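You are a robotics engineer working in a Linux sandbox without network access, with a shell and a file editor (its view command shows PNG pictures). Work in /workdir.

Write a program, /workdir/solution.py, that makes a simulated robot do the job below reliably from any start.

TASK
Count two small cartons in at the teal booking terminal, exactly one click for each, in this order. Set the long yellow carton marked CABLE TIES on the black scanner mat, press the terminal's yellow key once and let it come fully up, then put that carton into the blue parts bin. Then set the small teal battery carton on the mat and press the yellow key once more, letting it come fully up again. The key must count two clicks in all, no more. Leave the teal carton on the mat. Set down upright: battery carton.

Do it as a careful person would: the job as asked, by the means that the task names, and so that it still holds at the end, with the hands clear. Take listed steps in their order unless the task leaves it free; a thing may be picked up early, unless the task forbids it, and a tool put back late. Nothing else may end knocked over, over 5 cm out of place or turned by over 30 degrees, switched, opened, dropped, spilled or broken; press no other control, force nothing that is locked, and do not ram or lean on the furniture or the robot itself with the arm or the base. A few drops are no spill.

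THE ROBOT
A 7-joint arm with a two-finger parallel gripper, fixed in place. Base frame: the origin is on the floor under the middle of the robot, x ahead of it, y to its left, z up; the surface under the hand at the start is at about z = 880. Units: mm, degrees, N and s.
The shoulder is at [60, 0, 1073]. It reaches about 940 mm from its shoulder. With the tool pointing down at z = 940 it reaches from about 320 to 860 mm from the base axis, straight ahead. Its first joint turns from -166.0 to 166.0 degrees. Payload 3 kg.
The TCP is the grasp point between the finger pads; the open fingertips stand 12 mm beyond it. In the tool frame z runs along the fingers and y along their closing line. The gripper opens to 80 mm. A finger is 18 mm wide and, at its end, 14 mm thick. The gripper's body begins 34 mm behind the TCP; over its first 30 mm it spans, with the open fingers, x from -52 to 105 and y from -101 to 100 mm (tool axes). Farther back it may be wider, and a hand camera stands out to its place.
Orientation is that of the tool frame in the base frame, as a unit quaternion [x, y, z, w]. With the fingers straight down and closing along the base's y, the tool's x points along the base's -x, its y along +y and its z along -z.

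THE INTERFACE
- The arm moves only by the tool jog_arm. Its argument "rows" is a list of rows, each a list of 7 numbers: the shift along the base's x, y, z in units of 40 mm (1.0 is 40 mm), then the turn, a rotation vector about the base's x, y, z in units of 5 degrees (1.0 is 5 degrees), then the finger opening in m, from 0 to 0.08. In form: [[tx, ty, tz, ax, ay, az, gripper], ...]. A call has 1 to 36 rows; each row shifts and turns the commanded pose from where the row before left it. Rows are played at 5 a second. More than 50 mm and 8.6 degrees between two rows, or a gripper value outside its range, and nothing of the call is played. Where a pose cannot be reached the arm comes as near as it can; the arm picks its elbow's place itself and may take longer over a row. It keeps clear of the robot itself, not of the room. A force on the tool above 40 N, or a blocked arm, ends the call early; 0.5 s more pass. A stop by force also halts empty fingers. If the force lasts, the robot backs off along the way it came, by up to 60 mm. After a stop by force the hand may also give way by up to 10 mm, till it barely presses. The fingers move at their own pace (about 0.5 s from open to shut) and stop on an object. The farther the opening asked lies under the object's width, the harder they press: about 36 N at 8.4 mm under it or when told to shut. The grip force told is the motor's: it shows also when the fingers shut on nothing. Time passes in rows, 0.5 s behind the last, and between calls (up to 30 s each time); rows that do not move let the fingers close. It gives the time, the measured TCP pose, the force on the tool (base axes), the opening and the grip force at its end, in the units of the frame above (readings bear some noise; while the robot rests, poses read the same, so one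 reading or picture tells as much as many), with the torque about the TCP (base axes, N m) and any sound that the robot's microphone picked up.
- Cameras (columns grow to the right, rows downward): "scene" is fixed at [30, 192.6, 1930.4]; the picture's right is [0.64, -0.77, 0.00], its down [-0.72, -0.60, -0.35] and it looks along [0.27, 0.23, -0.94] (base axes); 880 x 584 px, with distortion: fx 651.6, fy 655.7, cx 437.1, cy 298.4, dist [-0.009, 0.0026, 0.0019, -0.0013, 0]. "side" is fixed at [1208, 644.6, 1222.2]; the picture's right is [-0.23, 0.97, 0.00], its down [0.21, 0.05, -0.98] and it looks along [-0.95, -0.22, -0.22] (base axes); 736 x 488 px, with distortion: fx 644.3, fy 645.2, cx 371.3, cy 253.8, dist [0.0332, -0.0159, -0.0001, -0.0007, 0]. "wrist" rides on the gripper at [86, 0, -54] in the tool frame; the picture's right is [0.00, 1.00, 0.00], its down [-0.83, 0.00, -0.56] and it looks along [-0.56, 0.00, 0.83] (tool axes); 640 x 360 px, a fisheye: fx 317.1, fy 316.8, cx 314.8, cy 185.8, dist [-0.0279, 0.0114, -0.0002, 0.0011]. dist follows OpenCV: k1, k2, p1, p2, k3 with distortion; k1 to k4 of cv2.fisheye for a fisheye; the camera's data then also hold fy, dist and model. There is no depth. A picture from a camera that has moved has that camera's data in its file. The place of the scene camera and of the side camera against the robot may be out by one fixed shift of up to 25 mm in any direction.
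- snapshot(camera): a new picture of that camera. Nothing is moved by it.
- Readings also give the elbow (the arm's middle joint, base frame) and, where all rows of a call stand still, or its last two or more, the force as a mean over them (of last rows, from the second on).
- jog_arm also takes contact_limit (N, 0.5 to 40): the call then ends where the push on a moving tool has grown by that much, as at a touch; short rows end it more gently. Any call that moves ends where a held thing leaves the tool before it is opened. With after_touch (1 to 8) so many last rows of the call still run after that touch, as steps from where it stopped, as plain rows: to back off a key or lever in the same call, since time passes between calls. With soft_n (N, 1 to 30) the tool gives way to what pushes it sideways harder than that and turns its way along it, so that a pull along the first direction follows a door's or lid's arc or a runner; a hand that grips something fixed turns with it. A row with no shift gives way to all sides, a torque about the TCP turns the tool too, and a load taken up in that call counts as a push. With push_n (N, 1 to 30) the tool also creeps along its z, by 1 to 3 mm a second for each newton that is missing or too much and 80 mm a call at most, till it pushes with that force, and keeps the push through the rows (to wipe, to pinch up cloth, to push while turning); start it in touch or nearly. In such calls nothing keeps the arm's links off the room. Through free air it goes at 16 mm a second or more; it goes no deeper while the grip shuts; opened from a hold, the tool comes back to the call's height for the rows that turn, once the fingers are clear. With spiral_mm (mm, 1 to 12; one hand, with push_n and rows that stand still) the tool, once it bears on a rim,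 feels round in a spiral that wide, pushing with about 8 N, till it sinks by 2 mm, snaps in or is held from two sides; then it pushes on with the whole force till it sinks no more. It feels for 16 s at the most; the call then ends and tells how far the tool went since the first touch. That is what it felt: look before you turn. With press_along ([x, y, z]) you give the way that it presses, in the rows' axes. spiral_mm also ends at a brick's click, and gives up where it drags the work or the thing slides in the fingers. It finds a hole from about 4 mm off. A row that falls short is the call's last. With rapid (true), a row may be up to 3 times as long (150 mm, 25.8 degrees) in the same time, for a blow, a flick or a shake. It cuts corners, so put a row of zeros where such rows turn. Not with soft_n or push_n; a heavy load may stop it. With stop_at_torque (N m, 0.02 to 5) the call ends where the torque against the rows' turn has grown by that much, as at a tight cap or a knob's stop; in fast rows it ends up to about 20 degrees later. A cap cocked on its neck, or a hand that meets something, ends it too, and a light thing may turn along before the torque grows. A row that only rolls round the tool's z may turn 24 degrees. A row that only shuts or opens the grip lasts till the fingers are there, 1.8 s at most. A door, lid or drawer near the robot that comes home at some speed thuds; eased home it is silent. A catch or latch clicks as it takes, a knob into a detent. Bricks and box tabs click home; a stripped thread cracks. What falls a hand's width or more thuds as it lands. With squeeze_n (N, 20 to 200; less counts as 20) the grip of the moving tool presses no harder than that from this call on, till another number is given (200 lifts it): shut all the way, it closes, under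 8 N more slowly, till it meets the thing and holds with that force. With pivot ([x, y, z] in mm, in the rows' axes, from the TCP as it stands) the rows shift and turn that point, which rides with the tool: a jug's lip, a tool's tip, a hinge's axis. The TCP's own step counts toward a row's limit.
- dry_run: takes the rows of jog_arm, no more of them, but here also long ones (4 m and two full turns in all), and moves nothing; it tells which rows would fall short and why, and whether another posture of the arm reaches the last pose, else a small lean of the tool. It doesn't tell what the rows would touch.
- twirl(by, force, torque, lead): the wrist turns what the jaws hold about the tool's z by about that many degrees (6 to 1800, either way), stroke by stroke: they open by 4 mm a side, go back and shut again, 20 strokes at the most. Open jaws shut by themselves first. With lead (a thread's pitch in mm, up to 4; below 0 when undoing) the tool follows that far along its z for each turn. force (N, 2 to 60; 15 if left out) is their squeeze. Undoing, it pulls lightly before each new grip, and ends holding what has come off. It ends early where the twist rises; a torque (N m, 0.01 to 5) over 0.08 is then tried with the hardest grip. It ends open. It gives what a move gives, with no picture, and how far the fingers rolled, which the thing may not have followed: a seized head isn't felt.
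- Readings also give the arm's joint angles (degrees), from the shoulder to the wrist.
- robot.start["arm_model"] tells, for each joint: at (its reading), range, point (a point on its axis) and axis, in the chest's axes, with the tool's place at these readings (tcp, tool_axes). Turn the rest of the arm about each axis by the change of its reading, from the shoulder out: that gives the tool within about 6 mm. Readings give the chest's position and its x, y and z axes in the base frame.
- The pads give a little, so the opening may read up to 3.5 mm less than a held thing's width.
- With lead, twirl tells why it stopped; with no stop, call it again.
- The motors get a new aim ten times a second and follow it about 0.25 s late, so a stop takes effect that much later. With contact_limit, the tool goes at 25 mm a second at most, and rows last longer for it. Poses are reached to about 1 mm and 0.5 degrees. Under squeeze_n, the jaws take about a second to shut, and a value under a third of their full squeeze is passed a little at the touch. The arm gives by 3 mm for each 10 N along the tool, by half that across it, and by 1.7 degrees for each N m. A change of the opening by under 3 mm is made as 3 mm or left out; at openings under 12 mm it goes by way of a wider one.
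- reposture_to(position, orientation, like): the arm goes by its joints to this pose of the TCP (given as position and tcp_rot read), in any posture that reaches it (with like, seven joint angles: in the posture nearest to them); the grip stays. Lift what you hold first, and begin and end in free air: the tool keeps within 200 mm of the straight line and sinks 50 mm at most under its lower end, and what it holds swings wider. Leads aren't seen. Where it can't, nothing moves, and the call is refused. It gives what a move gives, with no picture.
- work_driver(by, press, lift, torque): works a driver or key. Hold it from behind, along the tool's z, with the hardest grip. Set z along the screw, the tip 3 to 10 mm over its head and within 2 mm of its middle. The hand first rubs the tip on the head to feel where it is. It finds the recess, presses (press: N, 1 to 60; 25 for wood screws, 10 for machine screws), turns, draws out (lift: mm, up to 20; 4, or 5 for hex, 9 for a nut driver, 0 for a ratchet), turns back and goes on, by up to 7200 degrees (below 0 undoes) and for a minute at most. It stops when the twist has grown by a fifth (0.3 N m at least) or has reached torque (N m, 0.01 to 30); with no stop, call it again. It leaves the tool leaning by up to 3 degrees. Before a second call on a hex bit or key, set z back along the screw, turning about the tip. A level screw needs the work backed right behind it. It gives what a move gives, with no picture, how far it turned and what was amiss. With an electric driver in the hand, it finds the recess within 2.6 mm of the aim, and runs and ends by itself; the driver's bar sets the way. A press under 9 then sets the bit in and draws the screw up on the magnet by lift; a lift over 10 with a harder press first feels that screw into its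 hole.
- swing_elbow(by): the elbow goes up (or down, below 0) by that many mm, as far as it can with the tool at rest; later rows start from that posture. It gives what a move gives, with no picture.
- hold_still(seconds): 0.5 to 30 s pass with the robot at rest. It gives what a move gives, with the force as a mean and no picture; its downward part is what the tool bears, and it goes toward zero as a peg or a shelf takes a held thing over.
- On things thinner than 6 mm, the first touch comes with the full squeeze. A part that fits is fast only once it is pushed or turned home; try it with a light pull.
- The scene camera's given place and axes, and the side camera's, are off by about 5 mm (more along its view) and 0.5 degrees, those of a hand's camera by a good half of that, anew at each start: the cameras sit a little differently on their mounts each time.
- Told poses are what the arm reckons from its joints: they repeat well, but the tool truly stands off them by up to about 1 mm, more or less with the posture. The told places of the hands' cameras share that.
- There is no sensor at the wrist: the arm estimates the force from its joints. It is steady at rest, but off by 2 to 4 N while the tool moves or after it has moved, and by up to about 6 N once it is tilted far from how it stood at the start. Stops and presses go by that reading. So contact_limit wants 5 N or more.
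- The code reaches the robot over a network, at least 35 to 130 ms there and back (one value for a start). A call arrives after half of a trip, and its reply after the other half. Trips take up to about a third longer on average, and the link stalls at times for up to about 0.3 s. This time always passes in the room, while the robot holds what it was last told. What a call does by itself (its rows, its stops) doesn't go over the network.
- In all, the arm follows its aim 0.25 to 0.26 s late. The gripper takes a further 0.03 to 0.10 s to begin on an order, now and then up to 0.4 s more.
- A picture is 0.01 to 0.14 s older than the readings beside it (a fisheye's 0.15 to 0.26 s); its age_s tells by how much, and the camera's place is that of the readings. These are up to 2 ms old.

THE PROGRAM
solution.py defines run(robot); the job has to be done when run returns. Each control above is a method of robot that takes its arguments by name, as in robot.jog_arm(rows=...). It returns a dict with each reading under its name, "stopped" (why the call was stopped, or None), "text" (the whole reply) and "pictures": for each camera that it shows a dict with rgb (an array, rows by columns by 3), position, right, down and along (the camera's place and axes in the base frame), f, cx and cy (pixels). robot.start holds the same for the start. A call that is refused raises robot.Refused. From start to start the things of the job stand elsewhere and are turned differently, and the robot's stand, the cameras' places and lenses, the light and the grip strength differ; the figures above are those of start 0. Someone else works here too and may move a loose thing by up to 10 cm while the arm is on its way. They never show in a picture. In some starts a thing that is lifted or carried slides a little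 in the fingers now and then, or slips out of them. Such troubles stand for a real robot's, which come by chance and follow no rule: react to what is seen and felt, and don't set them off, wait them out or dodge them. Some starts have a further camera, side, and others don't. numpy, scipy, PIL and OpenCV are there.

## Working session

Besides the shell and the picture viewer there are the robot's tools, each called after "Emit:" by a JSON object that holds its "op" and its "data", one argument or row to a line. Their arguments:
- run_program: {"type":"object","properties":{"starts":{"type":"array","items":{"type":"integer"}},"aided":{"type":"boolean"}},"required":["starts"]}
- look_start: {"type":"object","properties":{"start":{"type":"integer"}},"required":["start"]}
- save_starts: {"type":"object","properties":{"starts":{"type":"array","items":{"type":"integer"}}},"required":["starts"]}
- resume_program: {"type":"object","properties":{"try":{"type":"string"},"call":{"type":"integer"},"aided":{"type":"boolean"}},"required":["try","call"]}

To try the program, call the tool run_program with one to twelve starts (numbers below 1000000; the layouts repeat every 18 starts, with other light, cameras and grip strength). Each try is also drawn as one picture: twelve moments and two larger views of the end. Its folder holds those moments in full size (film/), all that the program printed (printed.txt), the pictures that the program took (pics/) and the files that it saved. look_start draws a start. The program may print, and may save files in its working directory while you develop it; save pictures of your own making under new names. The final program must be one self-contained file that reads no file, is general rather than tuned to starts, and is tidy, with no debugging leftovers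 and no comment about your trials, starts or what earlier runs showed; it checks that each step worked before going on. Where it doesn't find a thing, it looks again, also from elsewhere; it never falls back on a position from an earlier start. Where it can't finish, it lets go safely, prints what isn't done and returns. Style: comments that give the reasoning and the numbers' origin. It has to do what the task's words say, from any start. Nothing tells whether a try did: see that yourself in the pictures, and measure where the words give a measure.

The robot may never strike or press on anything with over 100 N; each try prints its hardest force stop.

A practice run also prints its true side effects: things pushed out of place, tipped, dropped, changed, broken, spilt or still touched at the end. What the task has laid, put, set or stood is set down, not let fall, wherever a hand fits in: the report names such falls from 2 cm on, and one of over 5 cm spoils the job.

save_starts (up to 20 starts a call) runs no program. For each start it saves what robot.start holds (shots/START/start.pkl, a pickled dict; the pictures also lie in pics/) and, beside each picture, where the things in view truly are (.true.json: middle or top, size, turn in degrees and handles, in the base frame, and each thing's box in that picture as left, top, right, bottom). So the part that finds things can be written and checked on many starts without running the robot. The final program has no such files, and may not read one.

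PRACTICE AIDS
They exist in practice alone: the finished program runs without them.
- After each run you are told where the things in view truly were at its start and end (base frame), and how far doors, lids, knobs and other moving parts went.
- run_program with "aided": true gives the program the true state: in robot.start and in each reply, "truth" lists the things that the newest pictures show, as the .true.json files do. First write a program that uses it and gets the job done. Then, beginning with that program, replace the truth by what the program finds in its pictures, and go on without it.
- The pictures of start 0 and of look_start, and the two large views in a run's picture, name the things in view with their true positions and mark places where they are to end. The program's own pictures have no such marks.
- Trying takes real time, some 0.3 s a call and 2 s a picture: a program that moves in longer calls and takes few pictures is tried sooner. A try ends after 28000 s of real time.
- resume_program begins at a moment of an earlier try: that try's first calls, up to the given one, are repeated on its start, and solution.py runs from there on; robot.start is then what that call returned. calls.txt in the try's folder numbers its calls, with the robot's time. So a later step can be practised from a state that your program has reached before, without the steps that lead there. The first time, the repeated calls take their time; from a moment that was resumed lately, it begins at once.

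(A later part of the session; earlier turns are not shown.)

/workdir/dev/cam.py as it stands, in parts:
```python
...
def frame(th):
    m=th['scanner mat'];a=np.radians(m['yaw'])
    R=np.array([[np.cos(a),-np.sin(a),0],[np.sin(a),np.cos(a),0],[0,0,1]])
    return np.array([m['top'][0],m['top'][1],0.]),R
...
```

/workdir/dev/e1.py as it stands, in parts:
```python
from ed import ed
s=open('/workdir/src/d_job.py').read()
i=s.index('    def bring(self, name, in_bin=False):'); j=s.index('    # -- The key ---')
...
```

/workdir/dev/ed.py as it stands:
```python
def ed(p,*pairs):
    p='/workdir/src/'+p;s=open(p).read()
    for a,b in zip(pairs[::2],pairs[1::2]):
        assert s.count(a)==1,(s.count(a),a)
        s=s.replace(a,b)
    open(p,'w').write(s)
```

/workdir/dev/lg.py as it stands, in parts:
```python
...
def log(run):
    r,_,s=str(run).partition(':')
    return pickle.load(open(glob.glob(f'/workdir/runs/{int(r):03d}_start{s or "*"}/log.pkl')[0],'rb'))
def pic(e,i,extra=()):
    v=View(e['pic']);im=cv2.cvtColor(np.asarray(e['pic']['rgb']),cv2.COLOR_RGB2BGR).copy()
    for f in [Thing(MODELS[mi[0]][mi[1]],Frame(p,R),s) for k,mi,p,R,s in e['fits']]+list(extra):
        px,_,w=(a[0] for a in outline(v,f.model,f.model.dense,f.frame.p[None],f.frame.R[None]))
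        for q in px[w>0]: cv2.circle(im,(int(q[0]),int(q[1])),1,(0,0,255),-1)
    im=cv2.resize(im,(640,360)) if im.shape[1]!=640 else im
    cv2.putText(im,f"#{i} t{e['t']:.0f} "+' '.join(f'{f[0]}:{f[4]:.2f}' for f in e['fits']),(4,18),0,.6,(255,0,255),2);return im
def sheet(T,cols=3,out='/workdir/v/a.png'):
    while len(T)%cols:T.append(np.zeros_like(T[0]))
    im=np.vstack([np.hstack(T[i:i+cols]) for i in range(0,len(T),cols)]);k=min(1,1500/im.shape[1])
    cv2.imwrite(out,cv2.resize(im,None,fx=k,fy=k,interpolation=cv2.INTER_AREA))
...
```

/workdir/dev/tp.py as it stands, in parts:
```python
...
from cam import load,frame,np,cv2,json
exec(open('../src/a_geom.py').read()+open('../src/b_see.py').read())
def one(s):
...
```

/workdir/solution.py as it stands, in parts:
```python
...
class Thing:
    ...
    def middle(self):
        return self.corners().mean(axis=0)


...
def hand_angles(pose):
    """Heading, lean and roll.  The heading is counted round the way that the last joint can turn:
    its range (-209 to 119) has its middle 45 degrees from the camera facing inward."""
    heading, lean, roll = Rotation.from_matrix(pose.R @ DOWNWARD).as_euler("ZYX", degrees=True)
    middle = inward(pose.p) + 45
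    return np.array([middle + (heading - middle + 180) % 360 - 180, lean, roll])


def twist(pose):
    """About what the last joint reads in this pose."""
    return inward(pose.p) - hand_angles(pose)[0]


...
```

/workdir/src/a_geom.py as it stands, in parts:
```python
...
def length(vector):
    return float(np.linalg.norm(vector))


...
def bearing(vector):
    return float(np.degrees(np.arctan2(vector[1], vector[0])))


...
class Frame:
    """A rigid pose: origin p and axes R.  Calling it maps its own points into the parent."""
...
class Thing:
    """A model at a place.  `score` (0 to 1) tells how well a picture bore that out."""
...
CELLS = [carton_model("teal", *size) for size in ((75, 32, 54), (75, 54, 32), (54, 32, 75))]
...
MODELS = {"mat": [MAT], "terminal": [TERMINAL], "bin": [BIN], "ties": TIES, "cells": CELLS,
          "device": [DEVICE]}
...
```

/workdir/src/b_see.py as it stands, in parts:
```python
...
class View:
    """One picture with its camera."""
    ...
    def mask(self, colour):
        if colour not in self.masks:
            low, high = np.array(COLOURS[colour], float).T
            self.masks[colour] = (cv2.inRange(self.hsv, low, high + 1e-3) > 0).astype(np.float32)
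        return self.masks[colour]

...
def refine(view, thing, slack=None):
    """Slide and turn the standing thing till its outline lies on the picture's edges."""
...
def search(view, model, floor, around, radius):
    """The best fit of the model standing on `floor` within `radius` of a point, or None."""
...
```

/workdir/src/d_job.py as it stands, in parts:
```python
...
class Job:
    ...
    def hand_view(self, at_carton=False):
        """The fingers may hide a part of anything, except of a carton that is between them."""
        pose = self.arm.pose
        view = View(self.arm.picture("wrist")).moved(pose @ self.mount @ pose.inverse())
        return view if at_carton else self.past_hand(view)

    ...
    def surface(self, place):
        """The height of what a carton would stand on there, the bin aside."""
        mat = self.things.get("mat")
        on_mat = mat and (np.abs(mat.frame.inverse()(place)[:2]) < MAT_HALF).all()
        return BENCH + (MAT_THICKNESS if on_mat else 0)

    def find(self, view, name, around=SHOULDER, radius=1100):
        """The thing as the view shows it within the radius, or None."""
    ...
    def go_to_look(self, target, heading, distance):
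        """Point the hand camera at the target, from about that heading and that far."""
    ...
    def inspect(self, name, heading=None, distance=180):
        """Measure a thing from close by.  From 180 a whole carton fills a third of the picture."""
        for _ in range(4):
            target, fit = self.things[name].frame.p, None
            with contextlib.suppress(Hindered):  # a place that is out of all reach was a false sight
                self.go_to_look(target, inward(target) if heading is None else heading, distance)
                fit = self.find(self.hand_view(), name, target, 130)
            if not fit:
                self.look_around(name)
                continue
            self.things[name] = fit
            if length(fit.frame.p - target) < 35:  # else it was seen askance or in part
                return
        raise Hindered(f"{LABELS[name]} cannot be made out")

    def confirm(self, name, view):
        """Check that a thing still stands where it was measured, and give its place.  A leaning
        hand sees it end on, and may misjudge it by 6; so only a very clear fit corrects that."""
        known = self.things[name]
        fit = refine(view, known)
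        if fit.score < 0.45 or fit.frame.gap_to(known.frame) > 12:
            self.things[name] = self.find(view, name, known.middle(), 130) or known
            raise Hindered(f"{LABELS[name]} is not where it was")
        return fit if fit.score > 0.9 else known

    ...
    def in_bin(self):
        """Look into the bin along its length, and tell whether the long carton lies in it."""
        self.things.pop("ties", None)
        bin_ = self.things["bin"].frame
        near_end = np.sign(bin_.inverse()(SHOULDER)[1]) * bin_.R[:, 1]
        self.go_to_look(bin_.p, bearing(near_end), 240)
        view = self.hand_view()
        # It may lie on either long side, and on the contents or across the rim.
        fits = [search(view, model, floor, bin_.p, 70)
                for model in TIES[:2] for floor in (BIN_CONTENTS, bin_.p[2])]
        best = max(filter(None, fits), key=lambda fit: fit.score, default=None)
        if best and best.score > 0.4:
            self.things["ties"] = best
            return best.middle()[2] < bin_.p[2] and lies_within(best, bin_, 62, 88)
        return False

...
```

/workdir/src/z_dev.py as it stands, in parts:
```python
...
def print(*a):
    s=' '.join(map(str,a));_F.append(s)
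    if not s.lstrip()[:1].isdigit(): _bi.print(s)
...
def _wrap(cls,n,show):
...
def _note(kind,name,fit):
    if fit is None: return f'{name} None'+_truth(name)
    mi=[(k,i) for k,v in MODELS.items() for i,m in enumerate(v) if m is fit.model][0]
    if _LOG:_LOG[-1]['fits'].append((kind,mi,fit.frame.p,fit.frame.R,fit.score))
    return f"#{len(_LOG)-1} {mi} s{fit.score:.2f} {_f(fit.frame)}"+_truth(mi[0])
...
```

```bash
cd /workdir; cat src/c_move.py; cat src/z_dev.py
```

```text
# ---------------------------------------------------------------------------------------------
# The arm's body, its reach, and the room it moves in
# ---------------------------------------------------------------------------------------------

# From the robot's description and its arm model.  The last two axes cross 207 behind the TCP,
# and the wrist's middle lies 88 beside that point.
SHOULDER = np.array([60.0, 0.0, 1073.0])
UPPER_ARM, FOREARM, HAND, WRIST_OFFSET = 326.6, 392.8, 207.0, 88.0
FOREARM_KINK = 12.1  # the forearm's axis dips so much more than the line from elbow to wrist
ELBOW_SWING = 30.0  # the robot lets its elbow drift to either side of upright; so much is allowed for
# From shoulder to wrist: the elbow 4 degrees from its stop, and 15 short of the arm being straight.
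SHORTEST_SPAN, LONGEST_SPAN = 238.0, UPPER_ARM + FOREARM - 6
EYE, GAZE = np.array([86.0, 0.0, -54.0]), np.array([-0.56, 0.0, 0.83])  # hand camera, tool frame
WIDEST, FINGERTIP = 80.0, 12.0
CLUTTER = 20.0  # pens and paper may lie anywhere on the bench, and are no higher than this

# In the tool frame: the gripper's body, the box on its back, and the camera with its stalk.
CAMERA_PROFILE = [(98, -49), (74, -66), (30, -93), (87, -84), (111, -68)]  # in (x, z)
HAND_BODY = np.vstack([block((-18, 18), (-102, 102), (-105, -34)).wire,
                       block((-52, -18), (-16, 16), (-84, -44)).wire,
                       Frame(R=turn("z", -90))(Prism((-13, 13), CAMERA_PROFILE).wire)])
# Balls (x, y, z, radius) round the last two links, in the tool frame.
HAND_BALLS = np.array([(0, 0, -130, 52), (0, 0, -180, 55), (0, 0, -232, 62),
                       (0, 72, -135, 32), (0, -72, -135, 32)])
# Balls (back from the wrist, to the left, radius) round the forearm, which bulges to the left.
FOREARM_BALLS = np.array([(0, 0, 66), (0, 80, 58), (70, 85, 46), (140, 65, 52), (220, 10, 68),
                          (300, 0, 68), (380, 0, 72)])


@functools.lru_cache(maxsize=None)
def fingers(opening):
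    """Both fingers as solids: a pad 15 thick, and a shank that widens to 27 toward the hand."""
    gap = opening / 2
    pad = block((-9, 9), (gap, gap + 15), (-6, FINGERTIP))
    shank = Prism((-9, 9), [(gap, -34), (gap + 27, -34), (gap + 27, -22), (gap + 15, -6), (gap, -6)])
    return [(Frame(R=turn("z", side)), solid) for side in (0, 180) for solid in (pad, shank)]


def lowest_tip(pose, opening):
    """The lowest corner of the fingertips, which are 18 wide and 14 thick."""
    return min(pose(patch(9, opening / 2 + 14) + (0, 0, FINGERTIP)), key=lambda point: point[2])


def hand_pose(place, heading, lean=0.0, roll=0.0):
    """The fingers down and the camera toward `heading`; `lean` points them away from the camera."""
    axes = Rotation.from_euler("ZYX", (heading, lean, roll), degrees=True).as_matrix()
    return Frame(place, axes @ DOWNWARD)


def inward(place):
    """The heading from a place to the robot.  A camera on that side looks out over the bench."""
    return bearing(place - SHOULDER) + 180


def hand_angles(pose):
    """Heading, lean and roll.  The heading is counted round the way that the last joint can turn:
    its range (-209 to 119) has its middle 45 degrees from the camera facing inward."""
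    heading, lean, roll = Rotation.from_matrix(pose.R @ DOWNWARD).as_euler("ZYX", degrees=True)
    middle = inward(pose.p) + 45
    return np.array([middle + (heading - middle + 180) % 360 - 180, lean, roll])


def twist(pose):
    """About what the last joint reads in this pose."""
    return inward(pose.p) - hand_angles(pose)[0]


def wrist_middle(pose, forearm=None):
    """It lies toward the forearm, which comes roughly from the shoulder if its axis is not given."""
    along = pose.R[:, 2]
    back = SHOULDER - pose.p if forearm is None else -forearm
    return pose.p - HAND * along + WRIST_OFFSET * unit(back - (back @ along) * along)


def overreach(pose):
    """By how much the pose is out of the arm's span, or nearer than 25 degrees to a stop of the
    last joint; 0 if it is in reach."""
    span, last_joint = length(wrist_middle(pose) - SHOULDER), twist(pose)
    return max(0, span - LONGEST_SPAN, SHORTEST_SPAN - span, last_joint - 94, -184 - last_joint)


def elbow_circle(pose):
    """The axes of the circle on which the elbow may lie: toward the wrist, to the left, up."""
    way = unit(wrist_middle(pose) - SHOULDER)
    up = unit(UP - way[2] * way)
    return np.column_stack([way, np.cross(up, way), up])


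def arm_balls(pose):
    """Rows of (x, y, z, radius) that cover wrist and forearm, wherever the robot puts its elbow."""
    span = min(length(wrist_middle(pose) - SHOULDER), LONGEST_SPAN)
    cosine = (span ** 2 + FOREARM ** 2 - UPPER_ARM ** 2) / (2 * span * FOREARM)
    dip = np.arccos(min(cosine, 1)) + np.radians(FOREARM_KINK)
    axes = elbow_circle(pose)
    balls = [np.column_stack([pose(HAND_BALLS[:, :3]), HAND_BALLS[:, 3]])]
    for swing in np.radians(np.linspace(-ELBOW_SWING, ELBOW_SWING, 5)):
        forearm = axes @ (np.cos(dip), -np.sin(dip) * np.sin(swing), -np.sin(dip) * np.cos(swing))
        left = unit(np.cross(forearm, pose.R[:, 2]))
        middles = wrist_middle(pose, forearm) + FOREARM_BALLS[:, :2] @ (-forearm, left)
        balls.append(np.column_stack([middles, FOREARM_BALLS[:, 2]]))
    return np.vstack(balls)


def viewpoint(target, heading, lean, distance):
    """The hand pose from which the camera looks straight at the target from that far."""
    pose = hand_pose(target, heading, lean)
    return pose.moved(-pose.R @ (EYE + distance * GAZE))


def sweep(waypoints, stride=25.0, degrees=7.0):
    """The poses, one a row, along straight lines through the waypoints, without the first."""
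    poses = []
    for start, end in zip(waypoints, waypoints[1:]):
        first, last = hand_angles(start), hand_angles(end)
        count = int(np.ceil(max(length(end.p - start.p) / stride, length(last - first) / degrees) - 1e-3))
        poses += [hand_pose(start.p + share * (end.p - start.p), *(first + share * (last - first)))
                  for share in np.linspace(0, 1, count + 1)[1:]]
    return poses


def detours(start, goal):
    """Ways from start to goal as (length, waypoints): straight, raised, drawn in to the robot."""
    def corners(pose, height):
        raised = pose.moved(max(height - pose.p[2], 0) * UP)
        return [raised] + [raised.moved(pull * turn("z", inward(pose.p) + aside)[:, 0])
                           for pull in (100, 220) for aside in (0, 45, -45)]

    low = min(start.p[2], goal.p[2])
    for height in [low + rise for rise in (0, 15, 30, 50, 80, 130)] + [max(start.p[2], goal.p[2])]:
        for first, last in itertools.product(corners(start, height), corners(goal, height)):
            waypoints = [start, first, last, goal]
            yield sum(length(b.p - a.p) for a, b in zip(waypoints, waypoints[1:])), waypoints


def ranked(options, judge):
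    """The (cost, option) pairs, cheapest first.  `judge` is slow, so it is asked only as an
    option comes up; it adds to the cost, or rules the option out with infinity."""
    heap = [(cost, number, False, option) for number, (cost, option) in enumerate(options)]
    heapq.heapify(heap)
    while heap:
        cost, number, judged, option = heapq.heappop(heap)
        if judged:
            yield cost, option
        elif (extra := judge(option)) < np.inf:
            heapq.heappush(heap, (cost + extra, number, True, option))


def cheapest(options, judge):
    return next(ranked(options, judge), (np.inf, None))


def tightness(gap, least, ample):
    """The cost of a clearance: none if it is ample, 20 at the least allowed, infinite below."""
    return np.inf if gap < least else 20 * max(ample - gap, 0) / (ample - least)


class Room:
    """The things as last seen, by name."""

    def __init__(self):
        self.things = {}

    def solids(self):
        for thing in self.things.values():
            for solid in thing.model.solids:
                yield thing.frame, solid

    def clearance(self, poses, opening, load=None, touching_down=False):
        """The least gap, up to 40, between the room and the hand, arm and load in these poses.

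        `load` is the held carton in the tool frame.  Only in touching down, slowly and under a
        contact limit, may anything come lower than the clutter on the bench.
        """
        tips = np.vstack([frame(solid.wire) for frame, solid in fingers(round(opening))])
        carried = load.frame(load.model.shape.wire) if load else np.empty((0, 3))
        body, tips, carried = (np.vstack([pose(part) for pose in poses])
                               for part in (HAND_BODY, tips, carried))
        balls = np.vstack([arm_balls(pose) for pose in poses])
        points = np.vstack([body, tips, carried])
        if touching_down:
            gap = min(40, tips[:, 2].min() - BENCH, body[:, 2].min() - BENCH - MAT_THICKNESS)
        else:
            gap = min(40, points[:, 2].min() - BENCH - CLUTTER)
        low, high = points.min(axis=0), points.max(axis=0)
        for frame, solid in self.solids():
            corners, local = frame(solid.corners), frame.inverse()
            gap = min(gap, (solid.distance(local(balls[:, :3])) - balls[:, 3]).min())
            if max((corners.min(axis=0) - high).max(), (low - corners.max(axis=0)).max()) < gap:
                gap = min(gap, solid.distance(local(points)).min())
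        return gap


# ---------------------------------------------------------------------------------------------
# Driving the arm
# ---------------------------------------------------------------------------------------------

MOST_ROWS = 36
SQUEEZE = 20  # N, the gentlest grip there is: these are light cartons
TOUCH = 7  # N, just over the 2 to 4 N by which the force reading wanders in a move


class Arm:
    """The robot's calls in terms of poses and millimetres."""

    def __init__(self, robot):
        self.robot = robot
        self.opening = WIDEST  # as asked; `width` is as measured
        self.load = None  # the carton in the fingers, as a Thing in the tool frame
        self.clicks_heard = 0
        self.read(robot.start)

    def read(self, reply):
        self.pose = Frame(reply["position"], Rotation.from_quat(reply["tcp_rot"]).as_matrix())
        self.width = reply["opening"]
        self.force, self.elbow = np.array(reply["wrist_force"]), np.array(reply["elbow"])
        self.clicks_heard += str(reply.get("heard")).count("click")

    def picture(self, camera):
        return self.robot.snapshot(camera=camera)["pictures"][camera]

    def rows(self, poses):
        return [[*((b.p - a.p) / 40).tolist(), *(a.turn_to(b) / 5).tolist(), self.opening / 1000]
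                for a, b in zip([self.pose] + poses, poses)]

    def can_follow(self, waypoints):
        """Ask the robot itself, which knows its joints and its own body, in few and long rows."""
        poses = sweep([self.pose] + waypoints, stride=120, degrees=40)
        try:
            return not poses or "would fall short" not in self.robot.dry_run(rows=self.rows(poses))["text"]
        except self.robot.Refused:
            return False

    def jog(self, poses, **limits):
        reply = self.robot.jog_arm(rows=self.rows(poses), **limits)
        self.read(reply)
        # Fingers that are 6 mm closer than the carton is wide hold nothing; the pads give by 3.5.
        if self.load and ("left the tool" in reply["text"] or self.width < self.load.model.size[1] - 6):
            self.load = None
            raise Slipped("the carton left the fingers")
        return reply

    def push(self, shift, stride):
        """Shift the arm's aim, which in a push lies ahead of the tool, by `stride` mm a row."""
        return self.jog(sweep([self.pose, self.pose.moved(shift)], stride))

    def go(self, *waypoints):
        """Move through free air, at 125 mm/s at most.  A last row at rest lets the arm settle, for
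        a picture may be a quarter of a second old."""
        poses = sweep([self.pose, *waypoints]) + [waypoints[-1]]
        for first in range(0, len(poses), MOST_ROWS):
            reply = self.jog(poses[first:first + MOST_ROWS])
            if reply["stopped"]:
                raise Hindered(reply["stopped"])
        if self.pose.gap_to(waypoints[-1]) > 6:
            raise Hindered("the arm fell short of its aim")

    def raise_elbow(self):
        """Bring the elbow upright again once it has drifted by a third of what is allowed for."""
        _, left, up = (self.elbow - SHOULDER) @ elbow_circle(self.pose)
        if abs(bearing((up, left))) > ELBOW_SWING / 3:
            with contextlib.suppress(self.robot.Refused):
                self.read(self.robot.swing_elbow(by=100))  # it stops where the elbow is highest

    def feel(self, goal, gently=0.0):
        """Move straight to the goal unless something is touched first; tell whether it was.

        A stop takes a quarter of a second, in which the push grows by 3.3 N a millimetre.  So the
        last `gently` mm, where a touch is meant to come, go in rows of 1.25 mm (6 mm/s).
        """
        way = goal.p - self.pose.p
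        near = goal.moved(-unit(way) * min(gently, length(way)))
        poses = sweep([self.pose, near], stride=15) + sweep([near, goal], stride=1.25) or [goal]
        return any(self.jog(poses[first:first + MOST_ROWS], contact_limit=TOUCH)["stopped"]
                   for first in range(0, len(poses), MOST_ROWS))

    def set_fingers(self, opening):
        self.load = None
        if opening != self.opening:
            self.opening = opening
            self.jog([self.pose], squeeze_n=SQUEEZE)


# ---- development tail: logging only ----
import pickle as _pk, time as _tm
import builtins as _bi
_F=[]
def print(*a):
    s=' '.join(map(str,a));_F.append(s)
    if not s.lstrip()[:1].isdigit(): _bi.print(s)
_LOG=[];_T={'t':0,'truth':None}
_TN={'ties':'cable tie box','cells':'battery box','bin':'parts bin'}
def _f(fr):
    e=Rotation.from_matrix(fr.R).as_euler('ZYX',degrees=True);return f"{np.round(fr.p,1).tolist()} {np.round(e,1).tolist()}"
def _truth(name):
    for t in _T['truth'] or []:
        if t['name']==_TN.get(name): return f" TRUE {t['centre']} y{t['yaw']} t{t['tilt']}"
    return ''
def _wrap(cls,n,show):
    f=getattr(cls,n)
    def g(self,*a,**k):
        try: r=f(self,*a,**k)
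        except Exception as e:
            if n=='jog': print(f"{_T['t']:6.1f} jog !! {e!r} {_T.get('last')}")
            raise
        s=show(self,r,*a,**k)
        if s: print(f"{_T['t']:6.1f} {n} {s}")
        return r
    setattr(cls,n,g)
_rd=Arm.read
def _read(self,reply):
    _rd(self,reply);_T['t']=reply.get('t',0);_T['last']=(reply.get('stopped'),reply['opening'],reply['position'])
Arm.read=_read
def _pic(self,camera):
    o=self.robot.snapshot(camera=camera);_T['truth']=o.get('truth');p=o['pictures'][camera]
    _LOG.append(dict(t=_T['t'],cam=camera,pic=p,p=self.pose.p,R=self.pose.R,width=self.width,truth=o.get('truth'),fits=[]));return p
Arm.picture=_pic
_rf=refine
def _note(kind,name,fit):
    if fit is None: return f'{name} None'+_truth(name)
    mi=[(k,i) for k,v in MODELS.items() for i,m in enumerate(v) if m is fit.model][0]
    if _LOG:_LOG[-1]['fits'].append((kind,mi,fit.frame.p,fit.frame.R,fit.score))
    return f"#{len(_LOG)-1} {mi} s{fit.score:.2f} {_f(fit.frame)}"+_truth(mi[0])
def refine(view,thing,*a,**k):
    r=_rf(view,thing,*a,**k);import sys;c=sys._getframe(1).f_code.co_name
    if c not in('search','<genexpr>','find','<listcomp>','check_load'): print(f"{_T['t']:6.1f}   {c}",_note(c,'',r),f'gap {r.frame.gap_to(thing.frame):.1f}')
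    return r
_wrap(Job,'find',lambda s,r,v,n,*a,**k:v.camera.get('model','')[:4]+' '+_note('find',n,r))
_fp=follow_print
def follow_print(a,b,c):
    r=_fp(a,b,c);m=r.frame@c.frame.inverse();print(f"{_T['t']:6.1f}   print s{r.score:.2f} moved {_f(m)}");return r
_wrap(Job,'check_load',lambda s,r,v:f'{r} '+_note('load','',Thing(s.arm.load.model,s.arm.pose@s.arm.load.frame,1)))
_wrap(Job,'in_bin',lambda s,r:str(r))
_wrap(Job,'take_over',lambda s,r,n:f'load {_f(s.arm.load.frame)}')
_wrap(Job,'survey',lambda s,r:f'mount {_f(s.mount)} mat {_f(s.things["mat"].frame)} term {_f(s.things["terminal"].frame)} scene {s.scene_error.p.round(1)}')
_wrap(Job,'choose',lambda s,r,o,j,p:f'{p}: {r[0].pose.p.round().tolist()} {hand_angles(r[0].pose).round().tolist()} tw{twist(r[0].pose):.0f} sp{length(wrist_middle(r[0].pose)-SHOULDER):.0f}')
_wrap(Arm,'can_follow',lambda s,r,w:'' if r else 'NO '+str([x.p.round().tolist() for x in w]))
_wrap(Arm,'jog',lambda s,r,p,**k:f"n{len(p)} {k or ''} -> {r['position']} err{s.pose.gap_to(p[-1]):.1f} F{r['wrist_force']} w{r['opening']} g{r['finger_force']} q{np.round(r['joint angles']).astype(int).tolist()} {r.get('heard','')} {(r['stopped'] or '')[:70]}")
_re=Arm.raise_elbow
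def _raise(self):
    e,p=self.elbow,self.pose;_re(self)
    if e is not self.elbow:
        f=lambda x:bearing(((x-SHOULDER)@elbow_circle(self.pose))[:0:-1]);print(f"{_T['t']:6.1f} elbow {f(e):.0f}->{f(self.elbow):.0f} tcp moved {p.gap_to(self.pose):.1f}")
Arm.raise_elbow=_raise
_run=run
def run(robot):
    try:_run(robot)
    finally:_pk.dump(_LOG,open('log.pkl','wb'));open('dev.txt','w').write('\n'.join(_F)+'\n')
```

```bash
cd /workdir/dev; cat > p1.py <<'E'
import json,sys
from PIL import Image
from lg import *
def load(f):
    j=json.load(open(f+'.json'));j['rgb']=np.array(Image.open(f+'.png').convert('RGB'));return j
T=[]
for n in ['082','086','102','107','110','126']:
    p=load(f'/workdir/runs/038_start1001/pics/{n}_wrist');v=View(p)
    around=np.array([386,575,900.]) if n>'095' else np.array([250,520,900.])
    fl=884 if n>'095' else 880
    fits=[search(v,m,fl,around,160) for m in CELLS]
    print(n,[(round(f.score,2),f.frame.p.round().tolist(),round(bearing(f.frame.R[:,0]))) if f else None for f in fits])
    for f in fits[:3:2]:
        if f: T.append(pic(dict(pic=p,fits=[],t=0),n,[f]))
sheet(T,4)
E
python3 p1.py
```

```text
082 [(np.float64(0.97), [167.0, 493.0, 934.0], 138), (np.float64(0.51), [158.0, 514.0, 912.0], 138), (np.float64(0.76), [174.0, 488.0, 955.0], 137)]
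086 [(np.float64(0.98), [165.0, 494.0, 934.0], 138), (np.float64(0.52), [136.0, 511.0, 912.0], 139), (np.float64(0.51), [178.0, 479.0, 955.0], -41)]
102 [(np.float64(0.77), [388.0, 574.0, 938.0], 60), (np.float64(0.5), [409.0, 596.0, 916.0], 61), (np.float64(0.94), [381.0, 558.0, 959.0], 58)]
107 [(np.float64(0.68), [388.0, 574.0, 938.0], 62), (np.float64(0.49), [409.0, 595.0, 916.0], 60), (np.float64(0.99), [381.0, 559.0, 959.0], -121)]
110 [(np.float64(0.82), [387.0, 571.0, 938.0], -120), (np.float64(0.51), [412.0, 604.0, 916.0], 60), (np.float64(0.63), [375.0, 556.0, 959.0], 63)]
126 [(np.float64(0.75), [387.0, 578.0, 938.0], 61), (np.float64(0.49), [408.0, 599.0, 916.0], 61), (np.float64(0.99), [381.0, 564.0, 959.0], 60)]
```

View /workdir/v/a.png

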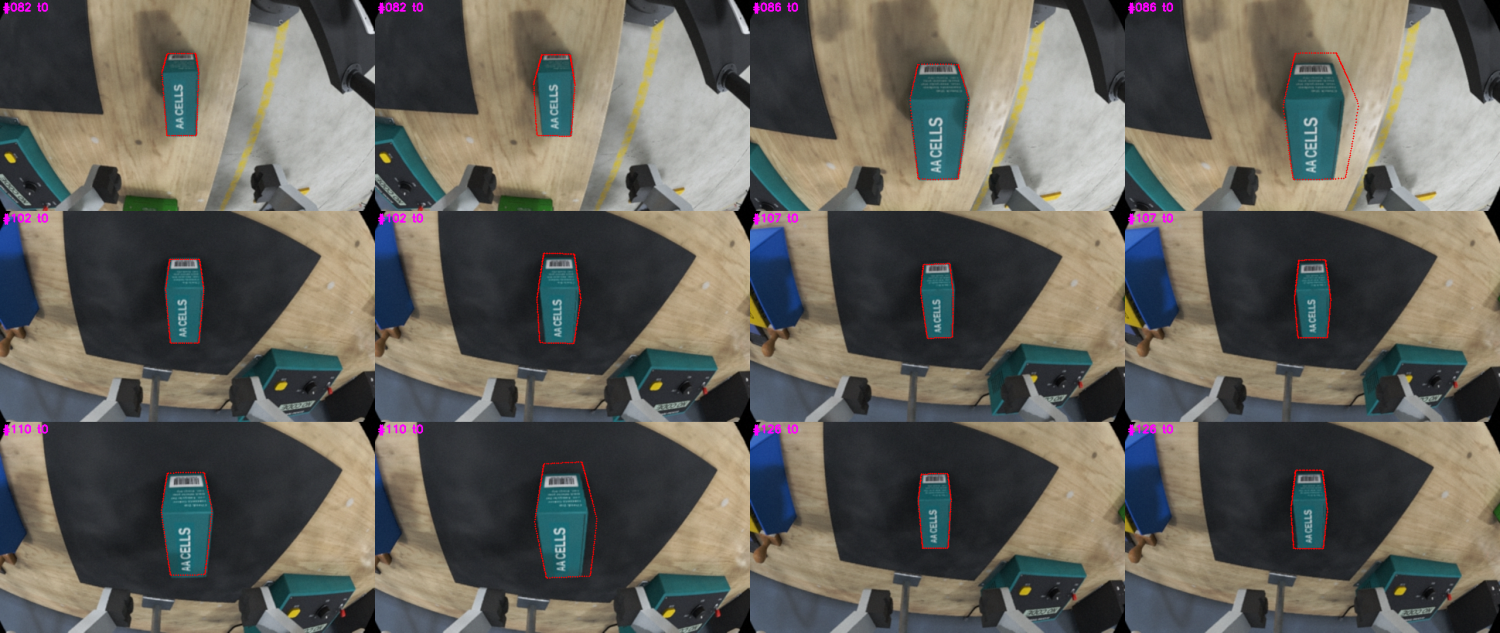

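```bash
cd /workdir/dev; cat > p2.py <<'E'
import json,sys
from PIL import Image
from lg import *
def load(f):
    j=json.load(open(f+'.json'));j['rgb']=np.array(Image.open(f+'.png').convert('RGB'));return j
T=[]
for n in ['102','107']:
    p=load(f'/workdir/runs/038_start1001/pics/{n}_wrist');v=View(p)
    im=cv2.cvtColor(p['rgb'],cv2.COLOR_RGB2BGR)[60:240,250:390]
    m=(v.mask('teal')[60:240,250:390]*255).astype(np.uint8)
    a=cv2.resize(im,None,fx=3,fy=3,interpolation=cv2.INTER_NEAREST)
    M=cv2.resize(m,None,fx=3,fy=3,interpolation=cv2.INTER_NEAREST)
    c,_=cv2.findContours(M,cv2.RETR_LIST,cv2.CHAIN_APPROX_NONE)
    b=a.copy();cv2.drawContours(b,c,-1,(0,0,255),1)
    T+=[b]
    print(np.round(v.hsv[150,274:296],2).tolist())
cv2.imwrite('/workdir/v/a.png',np.hstack(T))
E
python3 p2.py
```

```text
[[230.00999450683594, 0.11999999731779099, 0.10999999940395355], [222.77000427246094, 0.11999999731779099, 0.10999999940395355], [220.72000122070312, 0.14000000059604645, 0.10999999940395355], [221.41000366210938, 0.15000000596046448, 0.10999999940395355], [215.22000122070312, 0.1599999964237213, 0.10999999940395355], [206.55999755859375, 0.20000000298023224, 0.10999999940395355], [193.99000549316406, 0.3199999928474426, 0.11999999731779099], [187.83999633789062, 0.49000000953674316, 0.15000000596046448], [187.22999572753906, 0.5899999737739563, 0.2199999988079071], [186.5, 0.6200000047683716, 0.3100000023841858], [185.86000061035156, 0.6399999856948853, 0.3700000047683716], [185.69000244140625, 0.6600000262260437, 0.4000000059604645], [185.5399932861328, 0.6800000071525574, 0.4099999964237213], [185.57000732421875, 0.6899999976158142, 0.4099999964237213], [186.00999450683594, 0.6899999976158142, 0.4099999964237213], [186.72999572753906, 0.6899999976158142, 0.4099999964237213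], [187.30999755859375, 0.6899999976158142, 0.41999998688697815], [187.2899932861328, 0.6800000071525574, 0.41999998688697815], [186.52999877929688, 0.6700000166893005, 0.41999998688697815], [186.3000030517578, 0.6700000166893005, 0.41999998688697815], [186.94000244140625, 0.6899999976158142, 0.4099999964237213], [187.44000244140625, 0.699999988079071, 0.4099999964237213]]
[[205.72000122070312, 0.14000000059604645, 0.10999999940395355], [210.02000427246094, 0.14000000059604645, 0.10999999940395355], [215.77999877929688, 0.11999999731779099, 0.10999999940395355], [215.92999267578125, 0.10000000149011612, 0.10999999940395355], [215.9499969482422, 0.09000000357627869, 0.10999999940395355], [216.0500030517578, 0.10000000149011612, 0.10999999940395355], [220.1300048828125, 0.11999999731779099, 0.10999999940395355], [223.02999877929688, 0.11999999731779099, 0.10999999940395355], [221.99000549316406, 0.11999999731779099, 0.10999999940395355], [218.97000122070312, 0.11999999731779099, 0.10999999940395355], [207.00999450683594, 0.14000000059604645, 0.10999999940395355], [200.63999938964844, 0.1599999964237213, 0.10000000149011612], [209.72000122070312, 0.17000000178813934, 0.10000000149011612], [218.97000122070312, 0.1599999964237213, 0.10999999940395355], [215.4600067138672, 0.15000000596046448, 0.10000000149011612], [210.67999267578125, 0.1599999964237213, 0.10000000149011612], [208.2100067138672, 0.20000000298023224, 0.10000000149011612], [202.02000427246094, 0.3100000023841858, 0.10999999940395355], [194.17999267578125, 0.4699999988079071, 0.14000000059604645], [188.52999877929688, 0.5699999928474426, 0.20000000298023224], [186.10000610351562, 0.6200000047683716, 0.2800000011920929], [185.52000427246094, 0.6499999761581421, 0.3400000035762787]]
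```

View /workdir/v/a.png

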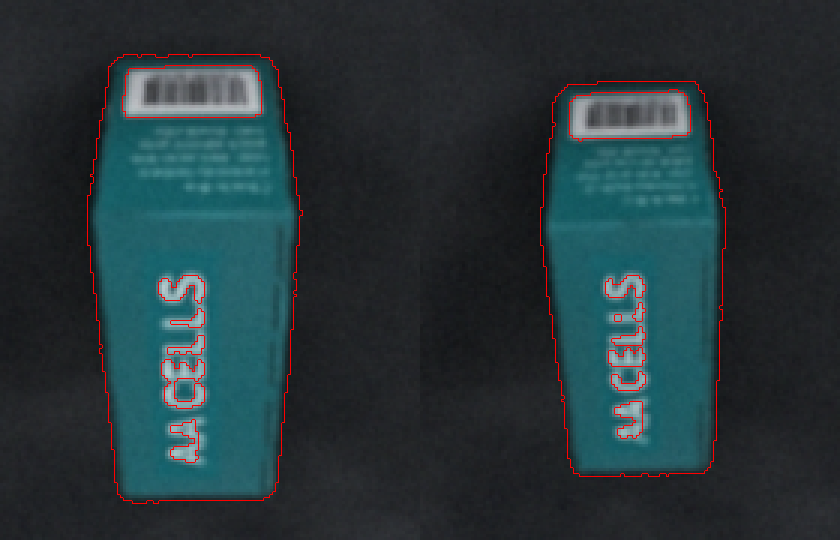

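```bash
cd /workdir/dev; nproc; cat > p3.py <<'E'
import json,sys,glob,pickle,os
os.environ['OMP_NUM_THREADS']='1'
from PIL import Image
import lg
from lg import *
cv2.setNumThreads(1)
from multiprocessing import Pool
def load(f):
    j=json.load(open(f+'.json'));j['rgb']=np.array(Image.open(f+'.png').convert('RGB'));return j
def tight(v,colour,share,size=7):
    m=v.mask(colour);c=v.hsv[...,1]*v.hsv[...,2]*m
    v.masks[colour]=m*(c>=share*cv2.dilate(c,np.ones((size,size),np.uint8)))
items=[]
for n in ['102','107','126']:
    items.append((f'1001/{n}',load(f'/workdir/runs/038_start1001/pics/{n}_wrist'),np.array([386,575,938.])))
for f in sorted(glob.glob('/workdir/runs/0[23]*_start*/log.pkl')):
    if int(f.split('/')[-2][:3])<24: continue
    for i,e in enumerate(pickle.load(open(f,'rb'))):
        if e['cam']!='wrist': continue
        for k,mi,p,R,s in e['fits']:
            if k=='find' and mi[0]=='cells' and length(p-e['pic']['position'])<260:
                items.append((f.split('/')[-2]+f'#{i}',e['pic'],p));break
def work(it):
    name,p,around=it;out=[]
    fl=884 if 936<around[2]<940 else 880
    for share in (0,0.2,0.3,0.4):
        v=View(p)
        if share: tight(v,'teal',share)
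        fits=[search(v,m,fl,around,50) for m in CELLS]
        out.append([f.score if f else 0 for f in fits]+list(fits[0].frame.p[:2] if fits[0] else (0,0)))
    return name,fl,np.array(out)
print(len(items))
with Pool() as P: R=P.map(work,items)
pickle.dump(R,open('p3.pkl','wb'))
for fl in (880,884):
    A=np.array([r[2] for r in R if r[1]==fl])
    print(fl,len(A))
    for k,share in enumerate((0,0.2,0.3,0.4)):
        up=A[:,k,0];mg=up-A[:,k,1:3].max(1);d=np.linalg.norm(A[:,k,3:]-A[:,0,3:],axis=1)
        print(share,'up',np.percentile(up,[0,5,25,50]).round(2),'margin',np.percentile(mg,[0,5,25,50]).round(2),'shift',np.percentile(d,[50,95,100]).round(1))
for r in R[:3]: print(r[0],r[2][:,:3].round(2).tolist())
E
time python3 p3.py
```

```text
2
117
880 64
0 up [0.   0.   0.88 0.96] margin [-0.32 -0.01  0.13  0.21] shift [0. 0. 0.]
0.2 up [0.   0.   0.88 0.96] margin [-0.32 -0.01  0.13  0.21] shift [0.  0.1 0.6]
0.3 up [0.   0.   0.88 0.96] margin [-0.32 -0.01  0.17  0.21] shift [0.  0.4 0.5]
0.4 up [0.   0.   0.89 0.96] margin [-0.33 -0.    0.17  0.22] shift [0.  0.4 9.7]
884 53
0 up [0.68 0.79 0.98 1.  ] margin [-0.31 -0.03  0.34  0.47] shift [0. 0. 0.]
0.2 up [0.73 0.82 0.98 1.  ] margin [-0.26 -0.02  0.34  0.47] shift [0.  0.3 2.7]
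0.3 up [0.86 0.96 0.98 1.  ] margin [-0.01  0.21  0.38  0.46] shift [0.1 0.8 2.5]
0.4 up [0.84 0.96 0.99 1.  ] margin [0.03 0.27 0.38 0.46] shift [0.3 1.7 2.6]
1001/102 [[0.77, 0.5, 0.94], [0.8, 0.51, 0.95], [0.98, 0.51, 0.88], [0.99, 0.51, 0.76]]
1001/107 [[0.68, 0.49, 0.99], [0.73, 0.51, 0.99], [0.97, 0.51, 0.98], [0.99, 0.52, 0.95]]
1001/126 [[0.75, 0.49, 0.99], [0.78, 0.49, 0.99], [0.98, 0.51, 0.98], [1.0, 0.52, 0.95]]
real	1m11.205s
user	2m15.457s
sys	0m0.836s
```

```bash
cd /workdir/dev; python3 - <<'E'
import pickle,numpy as np
R=pickle.load(open('p3.pkl','rb'))
for n,fl,A in R:
    if A[3,0]-A[3,1:3].max()<0.14 or np.linalg.norm(A[3,3:]-A[0,3:])>2: print(n,fl,A[0].round(2),A[3].round(2))
E
```

```text
1001/107 884 [6.8000e-01 4.9000e-01 9.9000e-01 3.8813e+02 5.7375e+02] [9.9000e-01 5.2000e-01 9.5000e-01 3.8736e+02 5.7316e+02]
1001/126 884 [7.5000e-01 4.9000e-01 9.9000e-01 3.8711e+02 5.7817e+02] [1.0000e+00 5.2000e-01 9.5000e-01 3.8671e+02 5.7745e+02]
024_start213#19 880 [   0.8     0.52    0.66  339.66 -150.97] [   0.8     0.52    0.66  339.66 -150.97]
025_start234#19 880 [  0.79   0.51   0.66 376.37 278.4 ] [  0.79   0.51   0.66 376.37 278.4 ]
025_start239#3 880 [0 0 0 0 0] [0 0 0 0 0]
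025_start240#24 884 [1.0000e+00 4.9000e-01 5.0000e-01 4.1685e+02 6.2195e+02] [1.0000e+00 5.0000e-01 5.0000e-01 4.1821e+02 6.2416e+02]
025_start243#53 880 [ 9.7000e-01  5.3000e-01  9.4000e-01  6.5396e+02 -3.9790e+01] [ 9.7000e-01  5.2000e-01  8.7000e-01  6.5378e+02 -4.0050e+01]
025_start245#3 880 [0 0 0 0 0] [0 0 0 0 0]
031_start245#3 880 [0 0 0 0 0] [0 0 0 0 0]
031_start251#3 880 [3.9000e-01 1.7000e-01 6.4000e-01 2.2318e+02 5.4538e+02] [3.1000e-01 1.7000e-01 6.4000e-01 2.2764e+02 5.5395e+02]
034_start262#27 884 [1.0000e+00 4.7000e-01 5.0000e-01 3.6969e+02 5.7683e+02] [1.0000e+00 4.9000e-01 5.0000e-01 3.6840e+02 5.7469e+02]
034_start265#21 880 [   0.79    0.51    0.66  399.56 -300.01] [   0.79    0.51    0.66  399.56 -300.01]
034_start269#3 880 [6.7000e-01 3.7000e-01 6.8000e-01 2.1789e+02 5.3318e+02] [6.7000e-01 3.7000e-01 6.8000e-01 2.1784e+02 5.3312e+02]
035_start251#3 880 [3.1000e-01 1.6000e-01 6.3000e-01 2.2790e+02 5.5366e+02] [3.1000e-01 1.8000e-01 6.3000e-01 2.2790e+02 5.5366e+02]
036_start257#3 880 [0 0 0 0 0] [0 0 0 0 0]
036_start259#27 880 [  0.8    0.51   0.68 471.13  72.06] [  0.8    0.51   0.68 471.13  72.06]
036_start261#21 880 [ 7.9000e-01  5.2000e-01  6.0000e-01  6.5355e+02 -3.8570e+01] [ 8.5000e-01  5.2000e-01  5.9000e-01  6.5081e+02 -4.5940e+01]
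036_start263#3 880 [0 0 0 0 0] [0 0 0 0 0]
036_start287#3 880 [6.7000e-01 3.8000e-01 6.8000e-01 2.2065e+02 5.2816e+02] [6.7000e-01 3.8000e-01 6.8000e-01 2.2059e+02 5.2807e+02]
037_start245#3 880 [0 0 0 0 0] [0 0 0 0 0]
```

```bash
cd /workdir/dev; python3 lg.py 24:213 19 25:234 19 34:265 21 36:259 27 36:261 21 25:243 53; cat > p4.py <<'E'
import json,sys,glob,pickle,os
os.environ['OMP_NUM_THREADS']='1'
from lg import *
cv2.setNumThreads(1)
from multiprocessing import Pool
def tight(v,colour,share,size=7):
    m=v.mask(colour);c=v.hsv[...,1]*v.hsv[...,2]*m
    v.masks[colour]=m*(c>=share*cv2.dilate(c,np.ones((size,size),np.uint8)))
items=[]
for f in sorted(glob.glob('/workdir/runs/0[23]*_start*/log.pkl')):
    if int(f.split('/')[-2][:3])<24: continue
    for i,e in enumerate(pickle.load(open(f,'rb'))):
        for k,mi,p,R,s in e['fits']:
            if mi[0] in('terminal','cells','ties','bin','device') and mi[1]==0 and s>0.5 and k!='load':
                items.append((f.split('/')[-2]+f'#{i}',e['cam'],k,mi[0],e['pic'],p,R))
def work(it):
    name,cam,k,n,pic,p,R=it;out=[];m=MODELS[n][0]
    for share in (0,0.4):
        v=View(pic)
        if share: tight(v,m.colour,share)
        f=refine(v,Thing(m,Frame(p,R)),14 if cam=='wrist' else 30);f=refine(v,f)
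        out.append([f.score,*f.frame.p[:2],bearing(f.frame.R[:,0])])
    return name,cam,k,n,np.array(out)
print(len(items))
with Pool() as P: R=P.map(work,items)
for key in sorted({r[1:4] for r in R}):
    A=np.array([r[4] for r in R if r[1:4]==key])
    print(key,len(A),'old',np.percentile(A[:,0,0],[0,10,50]).round(2),'new',np.percentile(A[:,1,0],[0,10,50]).round(2),'shift',np.percentile(np.linalg.norm(A[:,1,1:3]-A[:,0,1:3],axis=1),[50,95,100]).round(1))
E
time python3 p4.py
```

```text
1495
('scene', 'find', 'bin') 163 old [0.59 0.71 0.89] new [0.57 0.72 0.89] shift [0.1 0.3 2. ]
('scene', 'find', 'cells') 132 old [0.55 0.87 0.97] new [0.46 0.84 0.96] shift [ 0.1  0.8 40.9]
('scene', 'find', 'terminal') 53 old [0.52 0.64 0.81] new [0.52 0.64 0.81] shift [0.  0.3 0.6]
('scene', 'find', 'ties') 43 old [0.75 0.89 0.99] new [0.74 0.89 1.  ] shift [0.2 0.5 1. ]
('wrist', 'check_bin', 'bin') 38 old [0.14 0.21 0.41] new [0.14 0.2  0.4 ] shift [0.  1.3 7. ]
('wrist', 'confirm', 'cells') 55 old [0.75 0.79 0.97] new [0.75 0.79 0.97] shift [0.  0.1 0.4]
('wrist', 'confirm', 'ties') 113 old [0.34 0.59 0.97] new [0.33 0.6  0.97] shift [ 0.   1.9 19.1]
('wrist', 'find', 'bin') 143 old [0.33 0.52 0.75] new [0.34 0.52 0.75] shift [0.  0.1 0.3]
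('wrist', 'find', 'cells') 198 old [0.4  0.76 0.96] new [0.4  0.76 0.96] shift [0.1 0.9 3.4]
('wrist', 'find', 'device') 76 old [0.4 0.4 0.4] new [0.4 0.4 0.4] shift [0. 0. 0.]
('wrist', 'find', 'terminal') 48 old [0.64 0.7  0.84] new [0.64 0.7  0.84] shift [0.  0.3 0.3]
('wrist', 'find', 'ties') 242 old [0.4  0.52 0.97] new [0.4  0.52 0.97] shift [0.  0.6 2.2]
('wrist', 'measure_key', 'terminal') 93 old [0.59 0.75 0.87] new [0.58 0.75 0.87] shift [0.  0.1 0.3]
('wrist', 'take_over', 'cells') 32 old [0.53 0.6  0.72] new [0.53 0.6  0.72] shift [0.  0.4 0.6]
('wrist', 'take_over', 'ties') 66 old [0.1  0.45 0.67] new [0.1  0.45 0.67] shift [0.  0.2 3.8]
real	0m37.125s
user	1m1.328s
sys	0m9.861s
```

View /workdir/v/a.png

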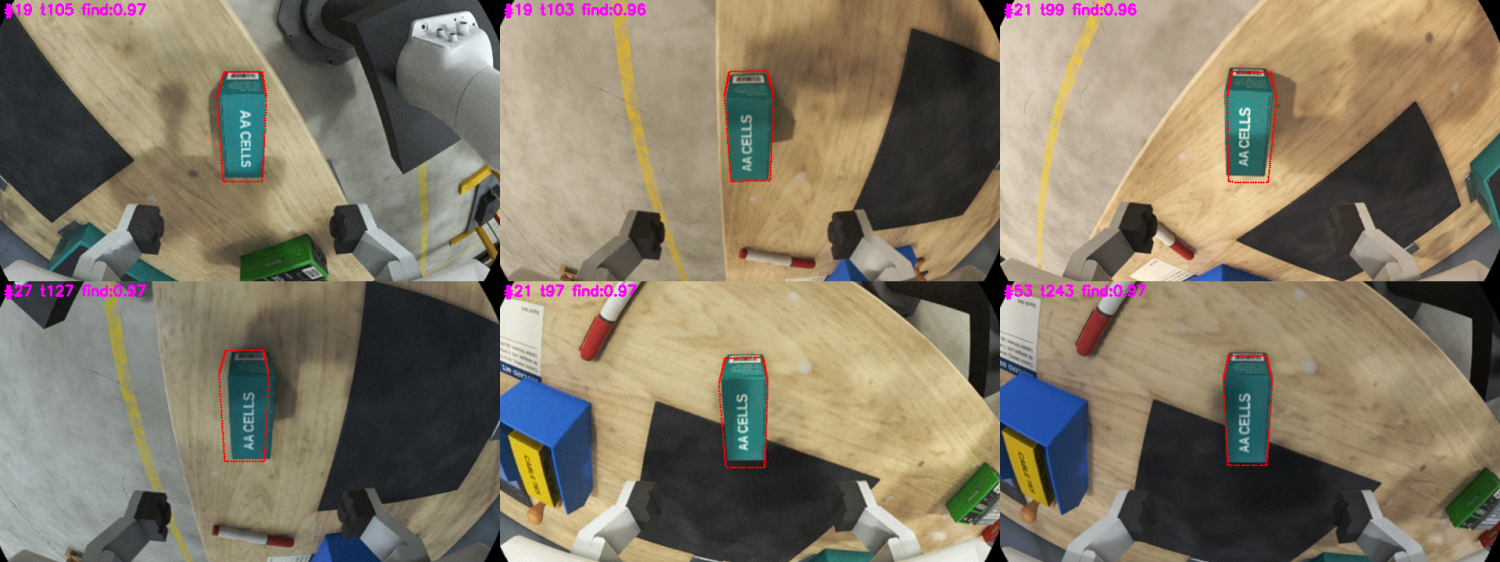

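```bash
cd /workdir/dev; python3 - <<'E'
from ed import ed
ed('b_see.py','''            self.masks[colour] = (cv2.inRange(self.hsv, low, high + 1e-3) > 0).astype(np.float32)
''','''            mask = cv2.inRange(self.hsv, low, high + 1e-3) > 0
            if colour == "teal":
                # Its range is so wide that blur spreads it 3 px over the black mat.  The true
                # edge is where the colour has faded to about half of its strength nearby.
                strength = self.hsv[..., 1] * self.hsv[..., 2] * mask
                mask &= strength >= 0.4 * ndimage.maximum_filter(strength, 7)
            self.masks[colour] = mask.astype(np.float32)
''')
ed('d_job.py','''                fit = self.find(self.hand_view(), name, target, 130)
            if not fit:
''','''                view = self.hand_view()
                fit = self.find(view, name, target, 130)
                if fit and fit.model is not MODELS[name][0]:
                    fit = self.tell_posture(name, view, fit)
            if not fit:
''','''    def confirm(self, name, view):
''','''    def tell_posture(self, name, view, fit):
        """From one side an upright carton can have the very outline of a fallen one.  So take a
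        second view, from 70 degrees aside, and believe the model that suits both of them best."""
        self.things[name], place, pose = fit, fit.middle(), self.arm.pose
        self.go_to_look(place, hand_angles(pose)[0] + (70 if twist(pose) > -45 else -70), 180)
        views = (view, self.hand_view())
        pairs = [[search(view, model, self.surface(place), place, 40) for view in views]
                 for model in MODELS[name]]
        return max(filter(all, pairs), key=lambda pair: pair[0].score + pair[1].score, default=[fit])[0]

    def confirm(self, name, view):
''')
E
cat build.sh; cd ..; sh dev/build.sh; sed -i 's/if colour == "teal":/if colour == "none":/' solution.py; cat >> solution.py <<'E'
_wrap(Job,'tell_posture',lambda s,r,n,v,f:_note('posture',n,r))
E
grep -n 'colour == "none"' solution.py
```

```text
cd /workdir; if [ "$1" = final ]; then cat src/[a-y]_*.py > solution.py; else cat src/[a-z]_*.py > solution.py; fi; python3 -m py_compile solution.py; rm -rf __pycache__
316:            if colour == "none":
```

Emit:
{"op": "run_program", "data": {
  "starts": [1001]
}}

```text
start 1001: the program ran to its end; ended at 138 s after 106 calls; force stops 0; side effects: none; picture: runs/039_start1001/film.png
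truly, at the start (base frame, mm): cable tie box middle [216.0, 772.0, 900.0], turned -2.0 degrees; scanner mat top [423.0, 607.0, 884.0], turned -45.0 degrees; booking terminal scan key middle [318.0, 827.0, 938.0], slid to -0.0 (shut 0.0, open 3.0); parts bin middle [594.0, 382.0, 920.0], turned 135.0 degrees; battery box middle [169.0, 493.0, 907.0], turned -42.0 degrees; marker pen middle [402.0, 289.0, 889.0], turned 25.0 degrees; box of fuses middle [573.0, 361.0, 898.0], turned 130.0 degrees; job card middle [578.0, 225.0, 880.0], turned -45.0 degrees; box of fuses middle [615.0, 403.0, 898.0], turned 128.0 degrees; rubber stamp middle [741.0, 458.0, 919.0], turned -45.0 degrees
truly, at the end (base frame, mm): cable tie box middle [593.0, 380.0, 933.0], turned -135.0 degrees; scanner mat top [423.0, 607.0, 884.0], turned -45.0 degrees; booking terminal scan key middle [318.0, 827.0, 938.0], slid to -0.0 (shut 0.0, open 3.0); parts bin middle [594.0, 382.0, 920.0], turned 135.0 degrees; battery box middle [378.0, 562.0, 911.0], turned -120.0 degrees; marker pen middle [402.0, 289.0, 889.0], turned 25.0 degrees
truly, parts that move: booking terminal scan key slides from 0 (shut) to 3 (open) mm: -0 at the start, -0 to 3 on the way, -0 at the end; booking terminal mode dial turns from 0 (shut) to 100 (open) degrees: 0 at the start, 0 to 0 on the way, 0 at the end; booking terminal power switch turns from 0 (shut) to 50 (open) degrees: 50 at the start, 50 to 50 on the way, 50 at the end
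Hindered: the CABLE TIES carton is not where it was.
Counted in with one click: the CABLE TIES carton.
Counted in with one click: the battery carton.
```

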